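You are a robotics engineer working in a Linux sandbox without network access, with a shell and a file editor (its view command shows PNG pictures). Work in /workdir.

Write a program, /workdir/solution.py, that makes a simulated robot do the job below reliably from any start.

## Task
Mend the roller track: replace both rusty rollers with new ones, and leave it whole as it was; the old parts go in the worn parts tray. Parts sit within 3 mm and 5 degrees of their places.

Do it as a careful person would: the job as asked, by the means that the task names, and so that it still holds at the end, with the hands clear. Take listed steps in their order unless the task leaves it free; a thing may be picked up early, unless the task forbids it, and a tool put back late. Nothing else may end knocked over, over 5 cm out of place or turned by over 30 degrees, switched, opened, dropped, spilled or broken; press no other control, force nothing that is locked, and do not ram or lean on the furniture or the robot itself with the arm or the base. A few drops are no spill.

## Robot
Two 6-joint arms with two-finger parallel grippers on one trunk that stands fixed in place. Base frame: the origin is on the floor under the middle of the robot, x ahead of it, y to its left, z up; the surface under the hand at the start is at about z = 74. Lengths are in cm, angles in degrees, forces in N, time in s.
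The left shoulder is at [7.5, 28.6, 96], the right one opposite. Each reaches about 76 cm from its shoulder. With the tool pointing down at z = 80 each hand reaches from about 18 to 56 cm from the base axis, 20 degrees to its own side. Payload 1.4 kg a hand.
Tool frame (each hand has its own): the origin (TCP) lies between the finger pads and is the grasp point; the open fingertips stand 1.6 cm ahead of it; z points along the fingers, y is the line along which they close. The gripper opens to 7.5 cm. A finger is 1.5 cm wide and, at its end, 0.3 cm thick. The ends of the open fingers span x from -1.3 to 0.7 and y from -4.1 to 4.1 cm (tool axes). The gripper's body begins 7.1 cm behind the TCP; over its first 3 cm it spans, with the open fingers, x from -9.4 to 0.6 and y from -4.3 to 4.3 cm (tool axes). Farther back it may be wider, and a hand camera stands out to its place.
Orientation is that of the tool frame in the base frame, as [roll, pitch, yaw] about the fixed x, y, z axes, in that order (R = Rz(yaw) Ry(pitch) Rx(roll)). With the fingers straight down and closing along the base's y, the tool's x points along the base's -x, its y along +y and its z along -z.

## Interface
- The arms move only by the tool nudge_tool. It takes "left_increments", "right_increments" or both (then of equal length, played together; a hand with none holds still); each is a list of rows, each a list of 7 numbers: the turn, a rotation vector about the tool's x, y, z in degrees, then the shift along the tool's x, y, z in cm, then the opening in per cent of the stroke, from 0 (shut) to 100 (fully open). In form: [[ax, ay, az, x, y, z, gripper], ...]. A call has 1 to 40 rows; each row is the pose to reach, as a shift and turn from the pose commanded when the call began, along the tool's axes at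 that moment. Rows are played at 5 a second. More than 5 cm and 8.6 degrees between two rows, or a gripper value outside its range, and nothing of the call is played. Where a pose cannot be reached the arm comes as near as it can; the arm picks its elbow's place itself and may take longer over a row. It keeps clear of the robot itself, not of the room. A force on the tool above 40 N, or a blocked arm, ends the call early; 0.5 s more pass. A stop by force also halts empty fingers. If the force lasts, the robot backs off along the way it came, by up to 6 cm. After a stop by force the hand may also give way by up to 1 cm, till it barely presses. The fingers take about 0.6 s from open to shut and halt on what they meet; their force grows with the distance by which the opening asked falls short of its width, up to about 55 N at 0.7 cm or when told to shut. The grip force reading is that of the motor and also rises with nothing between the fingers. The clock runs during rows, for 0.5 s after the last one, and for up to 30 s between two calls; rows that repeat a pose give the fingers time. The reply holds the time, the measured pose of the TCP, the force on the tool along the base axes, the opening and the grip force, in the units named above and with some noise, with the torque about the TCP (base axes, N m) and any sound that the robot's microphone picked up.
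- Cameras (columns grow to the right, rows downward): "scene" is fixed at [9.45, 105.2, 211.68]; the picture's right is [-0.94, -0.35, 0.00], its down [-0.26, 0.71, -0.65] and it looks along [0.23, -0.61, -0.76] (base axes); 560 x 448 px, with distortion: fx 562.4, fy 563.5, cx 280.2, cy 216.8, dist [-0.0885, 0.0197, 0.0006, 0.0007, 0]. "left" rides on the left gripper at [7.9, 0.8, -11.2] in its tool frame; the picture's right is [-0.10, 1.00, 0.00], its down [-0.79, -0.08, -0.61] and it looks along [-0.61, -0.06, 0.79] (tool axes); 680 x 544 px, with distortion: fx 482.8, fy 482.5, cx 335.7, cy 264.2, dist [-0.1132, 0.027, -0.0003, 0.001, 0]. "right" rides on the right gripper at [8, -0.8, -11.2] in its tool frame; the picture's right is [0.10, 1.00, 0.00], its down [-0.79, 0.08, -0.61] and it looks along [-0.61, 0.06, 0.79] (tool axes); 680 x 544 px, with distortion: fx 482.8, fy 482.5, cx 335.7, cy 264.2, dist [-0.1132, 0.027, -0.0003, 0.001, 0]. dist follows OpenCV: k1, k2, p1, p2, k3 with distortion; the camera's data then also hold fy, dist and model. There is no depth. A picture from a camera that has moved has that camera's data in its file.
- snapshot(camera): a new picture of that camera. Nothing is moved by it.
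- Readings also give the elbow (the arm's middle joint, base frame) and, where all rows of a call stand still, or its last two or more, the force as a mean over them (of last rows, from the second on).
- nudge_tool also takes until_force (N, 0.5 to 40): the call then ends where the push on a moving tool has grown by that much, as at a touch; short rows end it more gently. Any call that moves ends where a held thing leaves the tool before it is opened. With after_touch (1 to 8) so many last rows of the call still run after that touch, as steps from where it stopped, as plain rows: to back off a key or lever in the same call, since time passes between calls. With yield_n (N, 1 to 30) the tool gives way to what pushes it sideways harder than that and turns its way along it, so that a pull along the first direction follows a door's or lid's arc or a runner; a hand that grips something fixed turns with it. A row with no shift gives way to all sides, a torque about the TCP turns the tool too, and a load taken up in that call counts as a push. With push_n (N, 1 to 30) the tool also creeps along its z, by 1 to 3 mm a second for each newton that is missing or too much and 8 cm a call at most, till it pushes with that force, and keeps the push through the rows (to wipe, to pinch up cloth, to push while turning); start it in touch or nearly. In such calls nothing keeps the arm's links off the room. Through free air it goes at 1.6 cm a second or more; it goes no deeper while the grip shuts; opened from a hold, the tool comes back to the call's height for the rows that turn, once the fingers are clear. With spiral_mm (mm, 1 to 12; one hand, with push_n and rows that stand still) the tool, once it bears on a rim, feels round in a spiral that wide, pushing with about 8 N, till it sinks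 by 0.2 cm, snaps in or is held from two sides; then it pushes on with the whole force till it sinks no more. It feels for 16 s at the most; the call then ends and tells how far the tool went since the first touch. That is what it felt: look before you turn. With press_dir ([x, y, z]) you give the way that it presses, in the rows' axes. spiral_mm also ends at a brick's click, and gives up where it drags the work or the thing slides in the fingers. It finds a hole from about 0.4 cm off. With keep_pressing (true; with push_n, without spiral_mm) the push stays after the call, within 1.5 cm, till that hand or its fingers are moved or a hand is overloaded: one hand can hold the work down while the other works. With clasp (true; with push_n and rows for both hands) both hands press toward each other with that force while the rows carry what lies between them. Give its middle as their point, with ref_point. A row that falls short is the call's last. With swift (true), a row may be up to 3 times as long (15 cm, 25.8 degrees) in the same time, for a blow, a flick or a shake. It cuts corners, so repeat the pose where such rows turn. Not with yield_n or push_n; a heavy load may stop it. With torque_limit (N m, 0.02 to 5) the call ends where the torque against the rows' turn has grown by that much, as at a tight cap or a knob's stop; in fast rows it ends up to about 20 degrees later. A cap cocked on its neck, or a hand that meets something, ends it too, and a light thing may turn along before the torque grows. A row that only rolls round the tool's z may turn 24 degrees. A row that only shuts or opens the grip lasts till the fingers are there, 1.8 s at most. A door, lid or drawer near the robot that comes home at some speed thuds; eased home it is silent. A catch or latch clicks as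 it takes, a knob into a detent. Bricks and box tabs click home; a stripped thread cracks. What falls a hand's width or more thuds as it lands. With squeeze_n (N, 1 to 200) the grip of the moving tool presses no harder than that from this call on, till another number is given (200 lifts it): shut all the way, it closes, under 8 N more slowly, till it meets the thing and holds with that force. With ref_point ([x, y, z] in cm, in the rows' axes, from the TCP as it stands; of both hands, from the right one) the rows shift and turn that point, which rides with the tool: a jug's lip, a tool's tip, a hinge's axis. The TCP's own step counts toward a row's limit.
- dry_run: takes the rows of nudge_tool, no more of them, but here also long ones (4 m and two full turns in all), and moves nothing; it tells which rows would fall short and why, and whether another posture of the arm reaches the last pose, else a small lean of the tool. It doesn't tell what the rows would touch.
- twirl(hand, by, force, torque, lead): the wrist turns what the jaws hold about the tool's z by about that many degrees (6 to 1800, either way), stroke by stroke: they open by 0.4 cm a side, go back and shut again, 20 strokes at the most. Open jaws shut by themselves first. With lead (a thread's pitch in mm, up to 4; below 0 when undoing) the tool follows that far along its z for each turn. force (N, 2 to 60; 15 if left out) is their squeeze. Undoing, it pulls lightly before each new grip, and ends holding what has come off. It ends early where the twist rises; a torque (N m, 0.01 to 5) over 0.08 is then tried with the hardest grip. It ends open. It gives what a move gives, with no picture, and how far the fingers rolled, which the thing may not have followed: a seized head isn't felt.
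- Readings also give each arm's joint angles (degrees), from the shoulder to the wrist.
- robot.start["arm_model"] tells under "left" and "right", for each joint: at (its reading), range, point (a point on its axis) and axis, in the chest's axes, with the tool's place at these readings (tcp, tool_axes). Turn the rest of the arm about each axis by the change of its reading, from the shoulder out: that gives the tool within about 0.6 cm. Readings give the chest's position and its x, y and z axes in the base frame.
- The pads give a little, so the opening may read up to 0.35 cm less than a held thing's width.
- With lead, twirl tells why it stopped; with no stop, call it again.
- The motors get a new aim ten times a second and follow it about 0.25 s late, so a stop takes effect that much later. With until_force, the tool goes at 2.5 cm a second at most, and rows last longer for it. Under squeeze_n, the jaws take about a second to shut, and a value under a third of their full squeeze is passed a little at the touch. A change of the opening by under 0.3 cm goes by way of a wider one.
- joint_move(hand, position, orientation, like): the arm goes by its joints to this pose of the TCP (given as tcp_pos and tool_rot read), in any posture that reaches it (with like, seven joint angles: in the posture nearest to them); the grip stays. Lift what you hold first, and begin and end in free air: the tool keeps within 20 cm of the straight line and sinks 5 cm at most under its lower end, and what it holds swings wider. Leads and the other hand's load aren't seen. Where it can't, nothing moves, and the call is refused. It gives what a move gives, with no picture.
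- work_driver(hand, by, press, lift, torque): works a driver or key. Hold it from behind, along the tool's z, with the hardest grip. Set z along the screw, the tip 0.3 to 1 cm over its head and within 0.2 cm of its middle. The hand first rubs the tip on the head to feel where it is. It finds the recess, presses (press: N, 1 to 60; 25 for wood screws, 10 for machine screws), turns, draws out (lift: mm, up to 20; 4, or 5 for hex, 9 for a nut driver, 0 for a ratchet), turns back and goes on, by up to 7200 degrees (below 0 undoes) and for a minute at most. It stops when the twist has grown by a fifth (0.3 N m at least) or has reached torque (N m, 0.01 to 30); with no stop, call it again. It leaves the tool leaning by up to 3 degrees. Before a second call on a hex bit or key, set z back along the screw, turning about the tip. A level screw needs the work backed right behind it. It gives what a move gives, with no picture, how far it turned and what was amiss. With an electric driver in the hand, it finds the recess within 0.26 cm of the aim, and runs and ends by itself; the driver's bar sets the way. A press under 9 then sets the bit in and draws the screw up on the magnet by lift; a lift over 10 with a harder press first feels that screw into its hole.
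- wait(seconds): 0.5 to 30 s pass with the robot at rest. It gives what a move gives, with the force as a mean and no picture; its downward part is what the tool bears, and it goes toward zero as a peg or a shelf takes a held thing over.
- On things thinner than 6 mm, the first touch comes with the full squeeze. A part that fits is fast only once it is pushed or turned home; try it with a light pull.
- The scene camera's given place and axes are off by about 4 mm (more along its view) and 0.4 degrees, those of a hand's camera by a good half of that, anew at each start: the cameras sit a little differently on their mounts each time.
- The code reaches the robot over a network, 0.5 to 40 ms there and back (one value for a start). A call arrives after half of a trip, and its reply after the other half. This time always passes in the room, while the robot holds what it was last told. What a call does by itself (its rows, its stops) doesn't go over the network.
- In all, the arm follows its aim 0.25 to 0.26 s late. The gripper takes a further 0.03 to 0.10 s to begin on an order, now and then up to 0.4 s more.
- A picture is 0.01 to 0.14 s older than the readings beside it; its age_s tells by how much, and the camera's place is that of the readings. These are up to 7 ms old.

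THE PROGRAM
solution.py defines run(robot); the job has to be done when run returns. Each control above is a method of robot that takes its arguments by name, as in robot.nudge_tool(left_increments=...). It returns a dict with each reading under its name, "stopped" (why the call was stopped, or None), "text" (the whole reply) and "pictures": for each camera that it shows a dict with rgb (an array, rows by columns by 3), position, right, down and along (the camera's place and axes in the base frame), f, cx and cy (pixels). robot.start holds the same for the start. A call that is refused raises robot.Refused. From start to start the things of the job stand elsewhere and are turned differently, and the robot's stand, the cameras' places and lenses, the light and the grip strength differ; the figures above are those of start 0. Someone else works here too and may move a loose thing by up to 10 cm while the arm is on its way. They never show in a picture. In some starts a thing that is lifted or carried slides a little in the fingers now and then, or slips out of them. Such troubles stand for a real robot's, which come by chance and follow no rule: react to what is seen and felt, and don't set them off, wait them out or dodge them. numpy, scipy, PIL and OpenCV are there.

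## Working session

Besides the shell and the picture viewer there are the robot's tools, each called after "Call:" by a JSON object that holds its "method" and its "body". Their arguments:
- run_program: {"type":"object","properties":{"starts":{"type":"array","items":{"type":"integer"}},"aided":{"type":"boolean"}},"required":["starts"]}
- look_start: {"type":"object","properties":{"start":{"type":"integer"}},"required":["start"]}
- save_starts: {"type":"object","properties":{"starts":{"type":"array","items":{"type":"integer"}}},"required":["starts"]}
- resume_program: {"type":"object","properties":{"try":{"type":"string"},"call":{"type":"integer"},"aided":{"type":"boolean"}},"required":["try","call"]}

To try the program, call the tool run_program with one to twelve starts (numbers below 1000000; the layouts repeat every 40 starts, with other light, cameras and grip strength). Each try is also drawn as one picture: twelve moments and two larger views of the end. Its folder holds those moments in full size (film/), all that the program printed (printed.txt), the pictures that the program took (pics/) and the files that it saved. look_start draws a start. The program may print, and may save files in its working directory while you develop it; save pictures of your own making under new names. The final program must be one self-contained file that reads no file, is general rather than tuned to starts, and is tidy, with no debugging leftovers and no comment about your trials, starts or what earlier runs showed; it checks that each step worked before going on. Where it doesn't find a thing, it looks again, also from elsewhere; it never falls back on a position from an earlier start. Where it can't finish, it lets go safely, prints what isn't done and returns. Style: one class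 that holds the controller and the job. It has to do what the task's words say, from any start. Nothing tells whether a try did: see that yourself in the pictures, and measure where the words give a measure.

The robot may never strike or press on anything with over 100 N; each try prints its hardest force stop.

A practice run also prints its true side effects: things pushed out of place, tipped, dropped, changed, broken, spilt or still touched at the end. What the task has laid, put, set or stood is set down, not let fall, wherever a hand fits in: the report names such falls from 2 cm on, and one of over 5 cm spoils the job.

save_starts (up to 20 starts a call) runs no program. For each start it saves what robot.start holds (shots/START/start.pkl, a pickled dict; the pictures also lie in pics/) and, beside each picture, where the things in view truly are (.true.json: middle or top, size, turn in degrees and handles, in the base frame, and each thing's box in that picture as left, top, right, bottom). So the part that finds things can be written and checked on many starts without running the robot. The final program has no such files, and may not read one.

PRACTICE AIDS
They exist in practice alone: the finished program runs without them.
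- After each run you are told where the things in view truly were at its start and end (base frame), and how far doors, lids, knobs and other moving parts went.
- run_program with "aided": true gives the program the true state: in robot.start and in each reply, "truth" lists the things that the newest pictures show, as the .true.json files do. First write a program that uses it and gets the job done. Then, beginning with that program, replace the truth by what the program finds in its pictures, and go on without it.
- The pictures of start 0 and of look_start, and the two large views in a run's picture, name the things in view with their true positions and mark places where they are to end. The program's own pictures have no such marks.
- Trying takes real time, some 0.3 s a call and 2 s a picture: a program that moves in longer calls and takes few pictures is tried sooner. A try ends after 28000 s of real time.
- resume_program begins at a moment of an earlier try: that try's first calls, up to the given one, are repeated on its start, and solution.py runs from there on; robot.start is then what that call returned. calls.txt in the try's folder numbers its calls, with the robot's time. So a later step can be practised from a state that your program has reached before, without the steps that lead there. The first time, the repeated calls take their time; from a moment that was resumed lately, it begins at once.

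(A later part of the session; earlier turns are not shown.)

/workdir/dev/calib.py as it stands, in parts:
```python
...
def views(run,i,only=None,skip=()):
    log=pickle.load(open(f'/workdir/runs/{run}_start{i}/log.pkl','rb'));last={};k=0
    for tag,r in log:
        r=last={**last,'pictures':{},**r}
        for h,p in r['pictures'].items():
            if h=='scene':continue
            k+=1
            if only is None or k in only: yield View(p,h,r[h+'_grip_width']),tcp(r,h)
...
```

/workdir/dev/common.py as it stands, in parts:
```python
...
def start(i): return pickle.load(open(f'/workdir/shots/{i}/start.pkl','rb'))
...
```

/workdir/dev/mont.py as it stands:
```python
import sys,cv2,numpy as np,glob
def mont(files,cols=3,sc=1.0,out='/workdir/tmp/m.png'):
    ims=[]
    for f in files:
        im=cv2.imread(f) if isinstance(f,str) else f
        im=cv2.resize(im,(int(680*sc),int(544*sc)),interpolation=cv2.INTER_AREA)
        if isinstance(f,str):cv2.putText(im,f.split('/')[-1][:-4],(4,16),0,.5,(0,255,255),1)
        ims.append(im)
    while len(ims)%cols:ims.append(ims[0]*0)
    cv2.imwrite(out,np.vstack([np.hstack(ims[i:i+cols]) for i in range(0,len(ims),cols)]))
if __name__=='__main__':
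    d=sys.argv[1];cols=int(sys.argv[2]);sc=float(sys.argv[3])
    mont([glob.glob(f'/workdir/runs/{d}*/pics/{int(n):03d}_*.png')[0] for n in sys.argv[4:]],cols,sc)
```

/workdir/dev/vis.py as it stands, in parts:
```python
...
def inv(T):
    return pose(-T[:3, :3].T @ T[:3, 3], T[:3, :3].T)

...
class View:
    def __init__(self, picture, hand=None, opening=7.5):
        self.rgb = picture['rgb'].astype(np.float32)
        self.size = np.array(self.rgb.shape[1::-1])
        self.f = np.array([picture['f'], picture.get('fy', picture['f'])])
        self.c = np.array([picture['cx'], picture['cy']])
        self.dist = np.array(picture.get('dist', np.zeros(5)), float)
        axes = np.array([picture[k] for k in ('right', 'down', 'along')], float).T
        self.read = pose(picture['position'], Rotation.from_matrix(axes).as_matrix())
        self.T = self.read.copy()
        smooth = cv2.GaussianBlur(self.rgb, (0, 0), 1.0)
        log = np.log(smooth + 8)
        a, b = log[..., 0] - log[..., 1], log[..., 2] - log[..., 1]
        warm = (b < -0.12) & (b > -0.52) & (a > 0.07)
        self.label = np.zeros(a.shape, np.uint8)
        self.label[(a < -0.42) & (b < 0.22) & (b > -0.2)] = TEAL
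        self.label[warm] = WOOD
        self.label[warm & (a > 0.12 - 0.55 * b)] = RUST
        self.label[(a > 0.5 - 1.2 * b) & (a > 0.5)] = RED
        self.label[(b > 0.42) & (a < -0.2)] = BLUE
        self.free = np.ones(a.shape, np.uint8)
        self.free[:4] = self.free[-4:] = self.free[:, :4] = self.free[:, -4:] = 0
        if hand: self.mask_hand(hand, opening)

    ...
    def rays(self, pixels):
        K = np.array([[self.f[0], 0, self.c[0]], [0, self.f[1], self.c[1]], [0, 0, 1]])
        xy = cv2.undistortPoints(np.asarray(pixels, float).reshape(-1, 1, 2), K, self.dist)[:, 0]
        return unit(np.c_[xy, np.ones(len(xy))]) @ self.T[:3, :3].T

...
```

View /workdir/tmp/m.png

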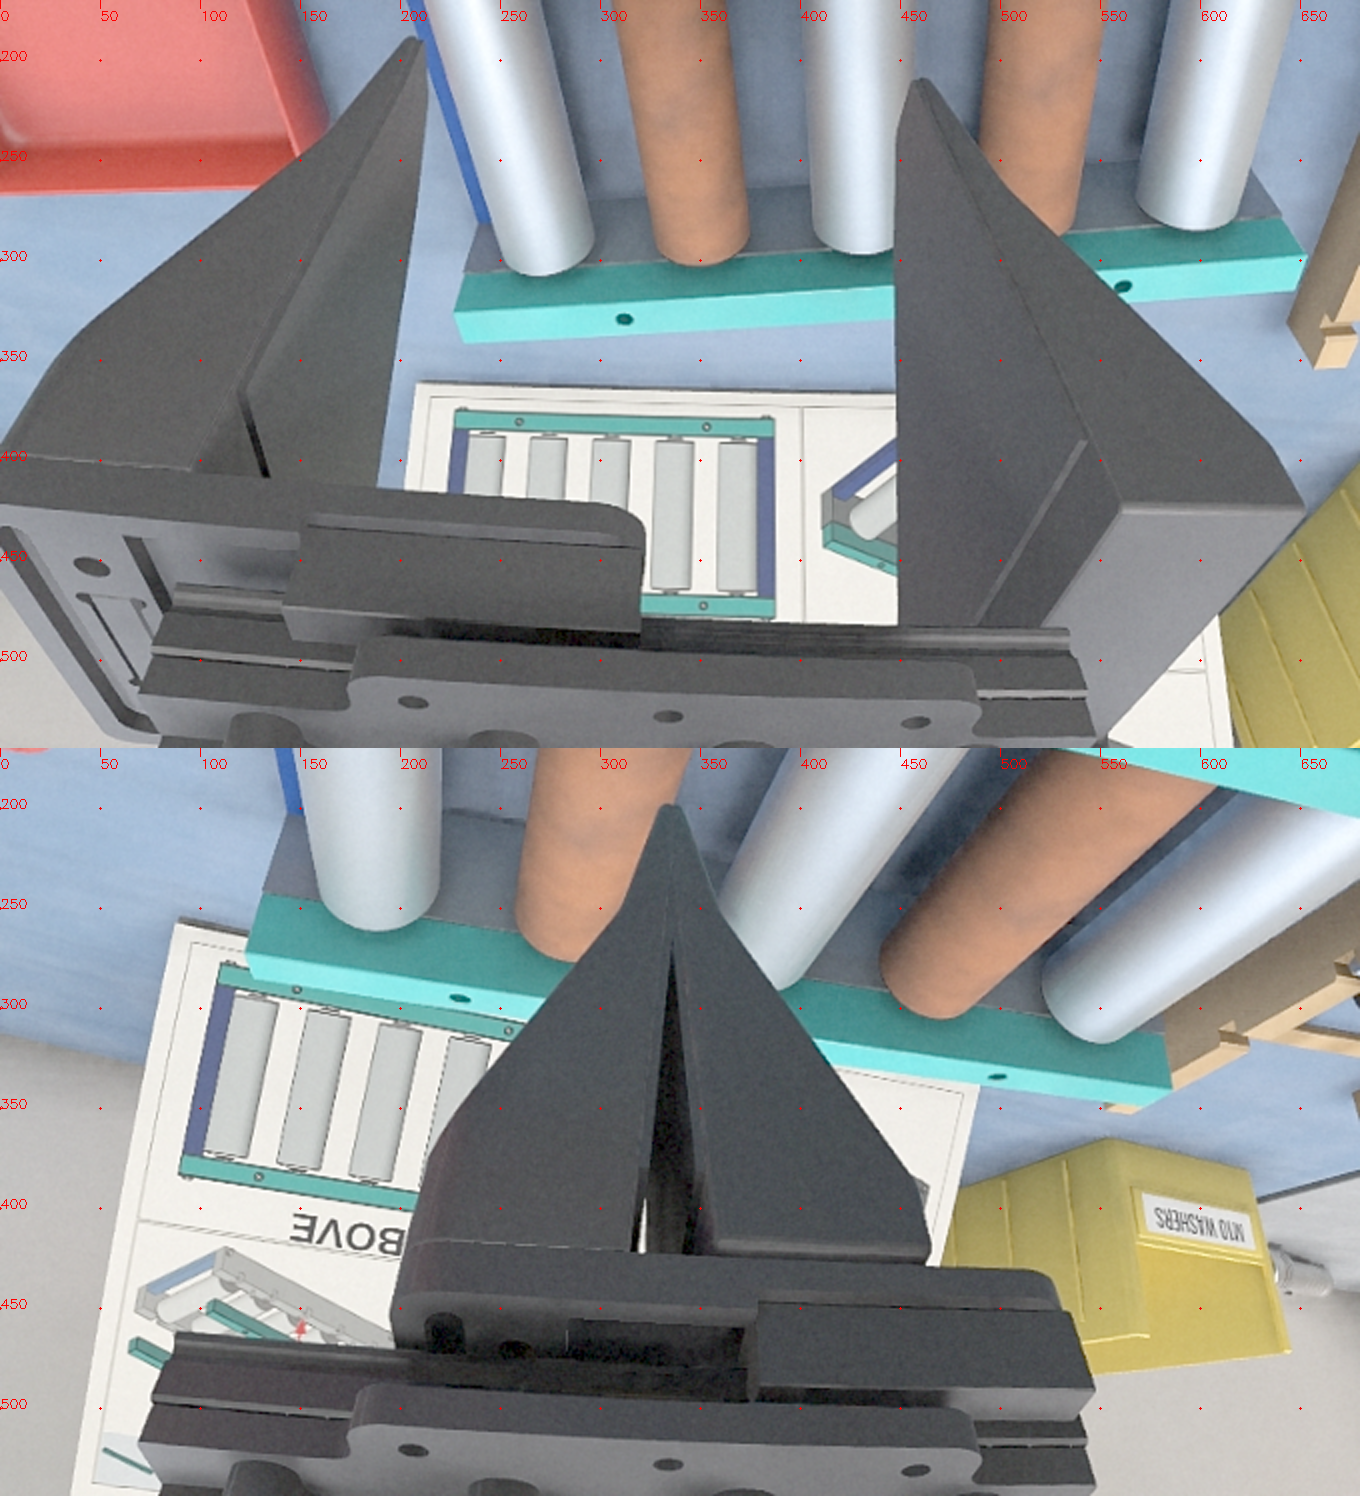

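```bash
cd /workdir/dev && cat > t4.py <<'E'
from t1 import *
exec(open('calib.py').read().split('data=[]')[0])
v,A=next(views('004',5));v.T=inv(A)@v.read;eye=v.T[:3,3]
def tri(a,b,sg):
    ra,rb=v.rays([a,b]);o1=eye-sg*3.75*Y;o2=eye
    t=np.linalg.lstsq(np.c_[ra,-rb],o2-o1,rcond=None)[0];p,q=o1+t[0]*ra,o2+t[1]*rb
    print(a,(p+q)/2,np.linalg.norm(p-q).round(2))
for a,b in[((203,190),(328,199)),((212,190),(336,199)),((158,247),(310,252)),((40,336),(232,348)),((0,394),(208,410)),((312,424),(520,432)),((152,426),(380,447)),((122,366),(320,380))]:tri(a,b,-1)
for a,b in[((456,211),(333,199)),((465,211),(341,200)),((503,263),(358,252)),((632,387),(456,380)),((651,420),(466,420)),((562,422),(360,418))]:tri(a,b,1)
for p,y in(((214,215),-3.75),((188,412),-3.75),((449,235),3.75),((449,482),3.75)):
    r=v.rays([p])[0];print(p,eye+r*(y-.16-eye[1])/r[1])
for p,z in(((88,462),-7.3),((535,485),-7.3),((322,480),-7.3),((322,440),-6.3),((0,430),-6.3),((555,540),-7.1)):
    r=v.rays([p])[0];print(p,eye+r*(z-eye[2])/r[2])
E
python3 t4.py
```

```text
(203, 190) [ 0.64 -0.3   1.56] 0.03
(212, 190) [ 0.6  -0.05  1.67] 0.03
(158, 247) [ 0.81 -0.72 -1.53] 0.16
(40, 336) [ 0.91 -2.09 -4.86] 0.07
(0, 394) [ 0.68 -2.32 -6.11] 0.05
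(312, 424) [ 0.74  3.26 -6.26] 0.02
(152, 426) [ 0.92  0.64 -6.7 ] 0.1
(122, 366) [ 0.67 -0.37 -5.25] 0.01
(456, 211) [ 0.73 -0.16  1.41] 0.04
(465, 211) [0.81 0.07 1.28] 0.0
(503, 263) [ 0.94  0.46 -1.4 ] 0.01
(632, 387) [ 0.84  2.24 -5.2 ] 0.0
(651, 420) [ 0.78  2.28 -6.01] 0.09
(562, 422) [ 0.84  0.34 -6.12] 0.07
(214, 215) [-0.63 -3.91  2.17]
(188, 412) [-4.18 -3.91 -2.88]
(449, 235) [-0.18  3.59  1.41]
(449, 482) [-4.47  3.59 -4.48]
(88, 462) [ 0.78 -3.98 -7.3 ]
(535, 485) [ 0.8   3.19 -7.3 ]
(322, 480) [ 0.76 -0.3  -7.3 ]
(322, 440) [ 0.31 -0.28 -6.3 ]
(0, 430) [-0.25 -6.32 -6.3 ]
(555, 540) [-1.93  4.78 -7.1 ]
```

```bash
cd /workdir/dev && cat > p1_geom.py <<'E'
from types import SimpleNamespace

import cv2
import numpy as np
from scipy.spatial.transform import Rotation

X, Y, Z = np.eye(3)

# Materials and their rough colours.
BENCH, TEAL, RUST, WOOD, RED, BLUE, BLACK, STEEL, GREY = range(9)
PAINT = np.array([[85, 105, 135], [80, 195, 190], [135, 78, 52], [185, 150, 105], [195, 65, 60],
                  [20, 45, 105], [38, 38, 42], [170, 178, 190], [150, 160, 170]], float)

# Sizes in cm. The track's frame: x along it to the robot's right, y away from the robot, z up.
BENCH_Z = 74.0
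SPACING = 6.6
BAR_IN, BAR_OUT, BAR_TOP = 7.82, 9.9, 4.62
RAIL_Y, RAIL_Z = 8.83, 5.8
RAIL_HALF = np.array([16.97, 0.93, 1.18])
PIN_X, PIN_HEIGHT = 9.9, 1.38
RADIUS, BODY, AXLE, AXLE_Z = 2.0, 7.2, 9.1, 3.8

# A finger's outline as the hand camera sees it: tool x, distance out from the pad, tool z.
FINGER = np.array([[-4.3, 0, -3.6], [-0.5, 0, 1.7], [0.72, 0, 1.6], [0.72, 0.25, 1.5], [0.8, 0.6, -1.5],
                   [0.85, 2.15, -5.1], [0.75, 2.3, -6.1], [0.75, 2.3, -6.4], [-3.0, 2.3, -6.6], [-5.5, 0, -6.6]])


# ---------------------------------------------------------------- poses and kinematics

def unit(v):
    return v / (np.linalg.norm(v, axis=-1, keepdims=True) + 1e-12)


def pose(p=(0, 0, 0), R=None):
    T = np.eye(4)
    T[:3, 3] = p
    if R is not None:
        T[:3, :3] = R
    return T


def turn(axis, degrees):
    return cv2.Rodrigues(np.asarray(axis, float) * np.radians(degrees))[0]


def angles(R):
    """The rotation vector of R in degrees."""
    return np.degrees(Rotation.from_matrix(R).as_rotvec())


def inverse(T):
    return pose(-T[:3, :3].T @ T[:3, 3], T[:3, :3].T)


def apply(T, points):
    return np.asarray(points, float) @ T[:3, :3].T + T[:3, 3]


def shifted(T, by):
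    return pose(T[:3, 3] + by, T[:3, :3])


def nudged(T, d):
    """T moved by d: a shift (cm) and a turn (degrees) about its own origin, both in outer axes."""
    return pose(T[:3, 3] + d[:3], turn(d[3:], 1) @ T[:3, :3])


def gap(T, target):
    """The d for which nudged(T, d) is target."""
    return np.r_[target[:3, 3] - T[:3, 3], angles(target[:3, :3] @ T[:3, :3].T)]


def heading(v):
    return np.degrees(np.arctan2(v[1], v[0]))


def flat(x, y, z, yaw):
    return pose((x, y, z), turn(Z, yaw))


def between(poses, step, swing):
    """The poses of a path after its first, at most step cm and swing degrees apart."""
    out = []
    for a, b in zip(poses, poses[1:]):
        d = gap(a, b)
        n = int(np.ceil(max(np.linalg.norm(d[:3]) / step, np.linalg.norm(d[3:]) / swing, 1)))
        out += [nudged(a, d * k / n) for k in range(1, n + 1)]
    return out


def forward(arm, q):
    """The tool's pose at joint angles q, and its Jacobian per degree."""
    T, points, axes = np.eye(4), [], []
    for point, axis, angle in zip(arm.points, arm.axes, q - arm.at):
        points.append(apply(T, point))
        axes.append(T[:3, :3] @ axis)
        R = turn(axis, angle)
        T = T @ pose(point - R @ point, R)
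    T = T @ arm.tool_at
    return T, np.vstack([np.radians(np.cross(axes, T[:3, 3] - points)).T, np.transpose(axes)])


def solve(arm, target, q, margin=1.0):
    """Joint angles near q for a tool pose, and by how much they miss it."""
    weight = np.array([1, 1, 1, 0.3, 0.3, 0.3])
    last = np.inf
    for _ in range(40):
        T, J = forward(arm, q)
        error = gap(T, target) * weight
        miss = np.linalg.norm(error)
        if miss < 0.003 or abs(last - miss) < 0.002 * miss:
            break
        J, last = J * weight[:, None], miss
        dq = np.linalg.solve(J.T @ J + 3e-4 * np.eye(6), J.T @ error)
        q = np.clip(q + dq / max(1, np.abs(dq).max() / 20), arm.low + margin, arm.high - margin)
    return q, miss


# ---------------------------------------------------------------- solid models

def prism(outline, y0, y1, paint):
    """A convex outline in (x, z), counter-clockwise, drawn out along y."""
    a = np.array([[x, y0, z] for x, z in outline], float)
    b = a + Y * (y1 - y0)
    a1, b1 = np.roll(a, -1, 0), np.roll(b, -1, 0)
    normals = np.vstack([unit(np.cross(Y, a1 - a)), -Y, Y])
    planes = np.c_[normals, (normals * np.vstack([a, a[0], b[0]])).sum(1)]
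    edges = np.concatenate([np.stack(ends, 1) for ends in ((a, a1), (b, b1), (a, b))])
    return dict(planes=planes, edges=edges, paint=paint)


def box(x0, x1, y0, y1, z0, z1, paint):
    return prism([(x0, z0), (x1, z0), (x1, z1), (x0, z1)], y0, y1, paint)


def rod(a, b, radius, paint, **extra):
    return dict(ends=np.array([a, b], float), radius=radius, paint=paint, **extra)


def placed(solids, T):
    out = []
    for solid in solids:
        if 'planes' in solid:
            normals = solid['planes'][:, :3] @ T[:3, :3].T
            planes = np.c_[normals, solid['planes'][:, 3] + normals @ T[:3, 3]]
            out.append(dict(solid, planes=planes, edges=apply(T, solid['edges'])))
        else:
            out.append(dict(solid, ends=apply(T, solid['ends'])))
    return out


def rail_model():
    x, y, z = RAIL_HALF
    holes = [rod((at, 0, z - 0.01), (at, 0, z + 0.01), 0.365, BLACK, rims=[1]) for at in (-PIN_X, PIN_X)]
    return [box(-x, x, -y, y, -z, z, TEAL)] + holes


def roller_model(paint):
    return [rod(-BODY * X, BODY * X, RADIUS, paint), rod(-7.32 * X, 7.32 * X, 1.95, BLACK, mute=True),
            rod(-AXLE * X, AXLE * X, 0.4, STEEL, mute=True)]


def frame_model():
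    """The two side bars, each a sill with blocks between its chamfered slots."""
    solids = []
    for y0, y1 in ((-BAR_OUT, -BAR_IN), (BAR_IN, BAR_OUT)):
        solids.append(box(-17, 17, y0, y1, 0, 3.4, GREY))
        for k in range(-3, 3):
            a, b = k * SPACING, (k + 1) * SPACING
            left = [(a + 0.65, BAR_TOP), (a + 0.44, 4.4), (a + 0.44, 3.4)] if k > -3 else [(-17, BAR_TOP), (-17, 3.4)]
            right = [(b - 0.44, 3.4), (b - 0.44, 4.4), (b - 0.65, BAR_TOP)] if k < 2 else [(17, 3.4), (17, BAR_TOP)]
            solids.append(prism(left + right, y0, y1, GREY))
    return solids


def slot_pose(slot, tip_y=AXLE, tip_z=AXLE_Z, tilt=0.0, aside=0.0):
    """A roller in the track's frame, given by its far tip and by how far its near end is raised."""
    R = turn(X, -tilt) @ turn(Z, -90)
    return pose(np.array([(slot - 2) * SPACING + aside, tip_y, tip_z]) + AXLE * R[:, 0], R)


def grip_pose(along, height, pitch):
    """The tool in the frame of a long part: camera over its +x end, fingers leaning toward -x."""
    return pose((along, 0, height), turn(X, 180) @ turn(Y, -pitch))


def cast(solids, eye, rays):
    """The first solid on each ray: its distance, its paint and the upward part of its normal."""
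    rows = np.arange(len(rays))
    distance, paint, up = np.full(len(rays), 1e4), np.full(len(rays), BENCH), np.ones(len(rays))
    for solid in solids:
        if 'planes' in solid:
            normals, offsets = solid['planes'][:, :3], solid['planes'][:, 3]
        else:
            a, b = solid['ends']
            axis = unit(b - a)
            normals, offsets = np.array([-axis, axis]), np.array([-axis @ a, axis @ b])
        slope = rays @ normals.T + 1e-12
        t = (offsets - normals @ eye) / slope
        entries = np.where(slope < 0, t, -1e4)
        face = entries.argmax(1)
        enter, leave, rise = entries[rows, face], np.where(slope > 0, t, 1e4).min(1), normals[face, 2]
        if 'ends' in solid:
            o = eye - a - axis * ((eye - a) @ axis)
            r = rays - np.outer(rays @ axis, axis)
            rr, ro = (r * r).sum(1) + 1e-12, r @ o
            square = ro ** 2 - rr * (o @ o - solid['radius'] ** 2)
            root = np.sqrt(np.maximum(square, 0))
            t0, t1 = (-ro - root) / rr, np.where(square > 0, (-ro + root) / rr, -1e4)
            rise = np.where(t0 > enter, (o[2] + t0 * r[:, 2]) / solid['radius'], rise)
            enter, leave = np.maximum(enter, t0), np.minimum(leave, t1)
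        hit = (enter < leave) & (enter > 0) & (enter < distance)
        distance[hit], paint[hit], up[hit] = enter[hit], solid['paint'], rise[hit]
    return distance, paint, up


def along_lines(lines, step):
    """Evenly spaced points on line segments, as rows of point and direction."""
    rows = [np.zeros((0, 6))]
    for a, b in lines:
        length = np.linalg.norm(b - a)
        if length > 0.6:
            n = int(np.ceil(length / step)) + (length < 3)
            rows.append(np.c_[a + np.outer((np.arange(n) + 0.5) / n, b - a), np.tile(unit(b - a), (n, 1))])
    return np.vstack(rows)


def outline(solids, eye, step):
    """Points on the solids' edges and silhouettes, as rows of point and direction."""
    rows = []
    for solid in solids:
        if solid.get('mute'):
            continue
        if 'planes' in solid:
            rows.append(along_lines(solid['edges'], step))
            continue
        ends, radius = solid['ends'], solid['radius']
        axis = unit(ends[1] - ends[0])
        o = eye - ends[0] - axis * ((eye - ends[0]) @ axis)
        e1, e2 = unit(o), unit(np.cross(axis, o))
        c = min(radius / np.linalg.norm(o), 1)
        rows.append(along_lines([ends + radius * (c * e1 + s * np.sqrt(1 - c * c) * e2) for s in (-1, 1)], step))
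        w = np.linspace(0, 2 * np.pi, max(12, int(12 * radius / step)), endpoint=False)[:, None]
        for end in ends[solid.get('rims', [0, 1])]:
            rows.append(np.c_[end + radius * (np.cos(w) * e1 + np.sin(w) * e2), np.cos(w) * e2 - np.sin(w) * e1])
    return np.vstack(rows)


E
cat > p2_vis.py <<'E'
# ---------------------------------------------------------------- pictures

def make_view(picture):
    """A picture with its camera, a material label for each pixel and a mask of usable pixels."""
    rgb = picture['rgb'].astype(np.float32)
    log = np.log(cv2.GaussianBlur(rgb, (0, 0), 1.0) + 8)
    red, blue = log[..., 0] - log[..., 1], log[..., 2] - log[..., 1]
    warm = (blue < -0.12) & (blue > -0.52) & (red > 0.07)
    label = np.zeros(red.shape, np.uint8)
    label[(red < -0.42) & (np.abs(blue) < 0.21)] = TEAL
    label[warm] = WOOD
    label[warm & (red > 0.12 - 0.55 * blue)] = RUST
    label[(red > 0.5 - 1.2 * blue) & (red > 0.5)] = RED
    label[(blue > 0.42) & (red < -0.2)] = BLUE
    free = np.zeros_like(label)
    free[4:-4, 4:-4] = 1
    axes = np.array([picture[key] for key in ('right', 'down', 'along')], float).T
    K = np.array([[picture['f'], 0, picture['cx']], [0, picture.get('fy', picture['f']), picture['cy']], [0, 0, 1]])
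    return SimpleNamespace(rgb=rgb, red=red, blue=blue, light=log.mean(2), label=label, free=free, K=K,
                           dist=np.array(picture.get('dist', np.zeros(5)), float),
                           T=pose(picture['position'], Rotation.from_matrix(axes).as_matrix()))


def project(view, points):
    local = apply(inverse(view.T), points)
    x, y = (np.clip(local[..., k] / np.maximum(local[..., 2], 1e-3), -1.3, 1.3) for k in (0, 1))
    k1, k2, p1, p2, k3 = view.dist
    r2 = x * x + y * y
    gain = 1 + r2 * (k1 + r2 * (k2 + r2 * k3))
    bent = np.stack([x * gain + 2 * p1 * x * y + p2 * (r2 + 2 * x * x),
                     y * gain + p1 * (r2 + 2 * y * y) + 2 * p2 * x * y], -1)
    return bent * np.diag(view.K)[:2] + view.K[:2, 2]


def rays_of(view, pixels):
    xy = cv2.undistortPoints(np.asarray(pixels, float).reshape(-1, 1, 2), view.K, view.dist)[:, 0]
    return unit(np.c_[xy, np.ones(len(xy))]) @ view.T[:3, :3].T


def sample(image, pixels):
    ij = np.clip(np.rint(pixels), 0, [image.shape[1] - 1, image.shape[0] - 1]).astype(int)
    return image[ij[..., 1], ij[..., 0]]


def gripper_outline(side, opening):
    """Polygons in the tool's frame that cover the gripper in its camera's picture."""
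    half = opening / 2
    fingers = [(FINGER + Y * half) * [1, s, 1] for s in (-1, 1)]
    rack = [[0.74, -half - 2.3, -6.25], [0.74, 3.4 - half, -6.25], [0.74, 3.5 - half, -9], [-1, -half - 2.4, -9]]
    body = [[0.78, -3.85, -7.3], [0.78, 3.45, -7.3], [0.78, 3.7, -9], [0.78, -3.9, -9]]
    return [np.array(polygon) * [1, -side, 1] for polygon in fingers + [rack, body]]


def in_picture(view, rows):
    """Edge points that fall on usable pixels, with the pixel and the direction across the edge."""
    pixels = project(view, rows[:, :3])
    along = project(view, rows[:, :3] + 0.01 * rows[:, 3:]) - pixels
    keep = (sample(view.free, pixels) > 0) & (np.linalg.norm(along, axis=1) > 0.012)
    return rows[keep, :3], pixels[keep], unit(along[keep])[:, ::-1] * [1, -1]


def expected_edges(view, solids, others, step):
    """The solids' visible edge points, with the paints on their two sides and the change of colour."""
    eye, scene = view.T[:3, 3], solids + others
    points, pixels, across = in_picture(view, outline(solids, eye, step))
    if len(points) == 0:
        return points, across, None, None
    depth = np.linalg.norm(points - eye, axis=1)
    sides = [cast(scene, eye, rays_of(view, pixels + s * across)) for s in (-1.5, 1.5)]
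    colours = [PAINT[paint] * np.where(paint == STEEL, 1, 0.5 + 0.5 * np.clip(up, 0, 1))[:, None]
               for _, paint, up in sides]
    change = colours[1] - colours[0]
    keep = ((cast(scene, eye, unit(points - eye))[0] > depth - 0.12) & (np.linalg.norm(change, axis=1) > 22)
            & (np.minimum(sides[0][0], sides[1][0]) > depth - 1.0))
    return points[keep], across[keep], change[keep], np.c_[sides[0][1], sides[1][1]][keep]


def seen_edges(view, pixels, across, change, paints, reach):
    """For each expected edge point, the offsets (px) and scores of the likeliest edges across it."""
    steps = np.arange(-reach - 4, reach + 5)
    line = pixels[:, None] + steps[None, :, None] * across[:, None]
    profile = sum(cv2.remap(view.rgb, (line + k * (across[:, ::-1] * [1, -1])[:, None]).astype(np.float32), None,
                            cv2.INTER_LINEAR, borderMode=cv2.BORDER_REPLICATE) for k in (-1.5, 0, 1.5)) / 3
    slope = cv2.filter2D(profile, -1, np.array([[-1, -2, 0, 2, 1]], np.float32) / 8)
    size, light = np.linalg.norm(slope, axis=2), profile.mean(2) + 5
    label, free = sample(view.label, line), sample(view.free, line)

    def at(values, k=0):
        return values[:, 4 + k:len(steps) - 4 + k]

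    agreement = (at(slope) * unit(change)[:, None]).sum(2) / (at(size) + 1e-6)
    score = np.clip((at(size) - 1.5) / 6, 0, 1) * np.clip(2 * agreement + 0.2, 0, 1)
    score *= (at(size) >= at(size, -1)) & (at(size) > at(size, 1)) & (at(free, -2) & at(free, 2) > 0)
    if paints is not None:
        for paint, k in zip(paints.T, (-3, 3)):
            wanted = np.where(paint >= BLACK, BENCH, paint)[:, None]
            score *= np.where(at(label, k) == wanted, 1, np.where(wanted == BENCH, 0.15, 0.04))
    bend = np.minimum(at(size, -1) - 2 * at(size) + at(size, 1), -1e-6)
    bloom = 0.47 * (at(light, 3) - at(light, -3)) / (at(light, 3) + at(light, -3))
    offset = steps[4:-4] + 0.5 * (at(size, -1) - at(size, 1)) / bend + bloom
    best = np.argsort(-score, axis=1)[:, :6]
    return np.take_along_axis(offset, best, 1), np.take_along_axis(score, best, 1)


def align(view, edges_at, T, spread, reach):
    """Moves a body's pose T till its edges, given by edges_at(pose, step), lie on the picture's.

    spread says how far off T may be: along (cm) and about (degrees) its own axes.
    """
    def moved(d):
        return T @ nudged(np.eye(4), d)

    prior, d = np.diag(1 / np.square(spread)), np.zeros(6)
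    for r in [reach] + [r for r in (22, 12, 6, 4) if r < reach]:
        points, across, change, paints = edges_at(moved(d), 1.0 if r > 12 else 0.55)
        if len(points) < 8:
            return SimpleNamespace(T=T, d=0 * d, support=0.0, count=0, sigma=np.array(spread, float))
        pixels, local = project(view, points), apply(inverse(moved(d)), points)
        offset, score = seen_edges(view, pixels, across, change, paints, r)
        J = np.stack([((project(view, apply(moved(d + 1e-3 * e), local)) - pixels) * across).sum(1) / 1e-3
                      for e in np.eye(6)], 1)
        move = np.zeros(6)
        for width in np.geomspace(r / 1.6, max(r / 6, 0.6), 8):
            share = score * np.exp(-0.5 * ((offset - (J @ move)[:, None]) / width) ** 2)
            share /= share.sum(1, keepdims=True) + 0.12
            found = share.sum(1)
            target = (share * offset).sum(1) / (found + 1e-9)
            weight = found / (2 * max(width, 0.8)) ** 2
            normal = J.T @ (J * weight[:, None]) + prior
            move = np.linalg.solve(normal, J.T @ (weight * target) - prior @ d)
        d = d + move
    good = (found > 0.5) & (np.abs(target - J @ move) < 1.3)
    view.marks = getattr(view, 'marks', []) + [(pixels, good)]  # DEV
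    return SimpleNamespace(T=moved(d), d=d, support=good.mean(), count=int(good.sum()),
                           sigma=np.sqrt(np.diag(np.linalg.inv(normal))))


def fit(view, model, T, spread, reach=30, others=()):
    """The pose near T at which a solid model matches the picture; others may hide parts of it."""
    return align(view, lambda at, step: expected_edges(view, placed(model, at), list(others), step), T, spread, reach)


def fit_gripper(view, tool, side, opening):
    """The tool's pose from the fingers' dark outline in their own camera's picture."""
    left, right, rack, body = gripper_outline(side, opening)
    lines = [(f[k], f[k + 1])[::s] for f, s in ((left, 1), (right, -1)) for k in (0, 2, 3, 4)]
    lines += [(rack[1], rack[1] + side * 2 * Y), (body[1] + side * 1.5 * Y, body[1] + side * 3.5 * Y)]

    def edges_at(at, step):
        rows = along_lines([apply(at, line) for line in lines], step / 3)
        points, _, across = in_picture(view, rows)
        return points, across, np.full((len(points), 3), -side * 1.0), None

    return align(view, edges_at, tool, [0.25, 0.25, 0.25, 0.2, 0.2, 0.2], 30)


def hide_gripper(view, tool, side, opening):
    mask = np.zeros_like(view.free)
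    for polygon in gripper_outline(side, opening):
        ring = along_lines(zip(polygon, np.roll(polygon, -1, 0)), 0.2)[:, :3]
        for points in (polygon, ring):
            cv2.fillPoly(mask, [np.rint(project(view, apply(tool, points))).astype(np.int32)], 1)
    view.free[cv2.dilate(mask, cv2.getStructuringElement(cv2.MORPH_ELLIPSE, (7, 7))) > 0] = 0


E
cat > dv.py <<'E'
import sys,pickle,glob
exec(open('/workdir/dev/p1_geom.py').read()+open('/workdir/dev/p2_vis.py').read())
import common
from mont import mont
np.set_printoptions(precision=2,suppress=True,linewidth=200)
def tcp(r,h): return pose(r[h+'_tcp_pos'],Rotation.from_euler('xyz',r[h+'_tool_rot'],degrees=True).as_matrix())
def draw(v,marks=None):
    im=(255*(v.rgb/255)**.8).astype(np.uint8)[:,:,::-1].copy()
    cs,_=cv2.findContours(1-v.free,cv2.RETR_LIST,cv2.CHAIN_APPROX_SIMPLE);cv2.drawContours(im,cs,-1,(255,0,255),1)
    for px,good in getattr(v,'marks',[]) if marks is None else marks:
        for p,g in zip(px,good): cv2.circle(im,tuple(int(t) for t in p*16),20,(0,255,0) if g else (0,0,255),-1,cv2.LINE_AA,4)
    return im
E
cat > t5.py <<'E'
from dv import *
D={1:[],-1:[]};ims=[]
for i in range(40):
    s=common.start(i)
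    for h,side in(('left',1),('right',-1)):
        v=make_view(s['pictures'][h]);f=fit_gripper(v,tcp(s,h),side,7.5);D[side].append(np.r_[f.d,f.support])
        hide_gripper(v,f.T,side,7.5)
        if i in(0,7):ims.append(draw(v))
for k in D: print(np.mean(D[k],0),np.std(D[k],0),np.min(D[k],0))
mont(ims,2,1)
E
python3 t5.py
```

```text
[-0.16  0.09  0.04 -0.01 -0.    0.    0.18] [0.34 0.23 0.27 0.08 0.03 0.05 0.05] [-0.94 -0.4  -0.5  -0.26 -0.08 -0.07  0.08]
[-0.25  0.18  0.07  0.02  0.   -0.01  0.17] [0.27 0.25 0.24 0.07 0.03 0.04 0.04] [-0.88 -0.37 -0.34 -0.15 -0.07 -0.11  0.07]
```

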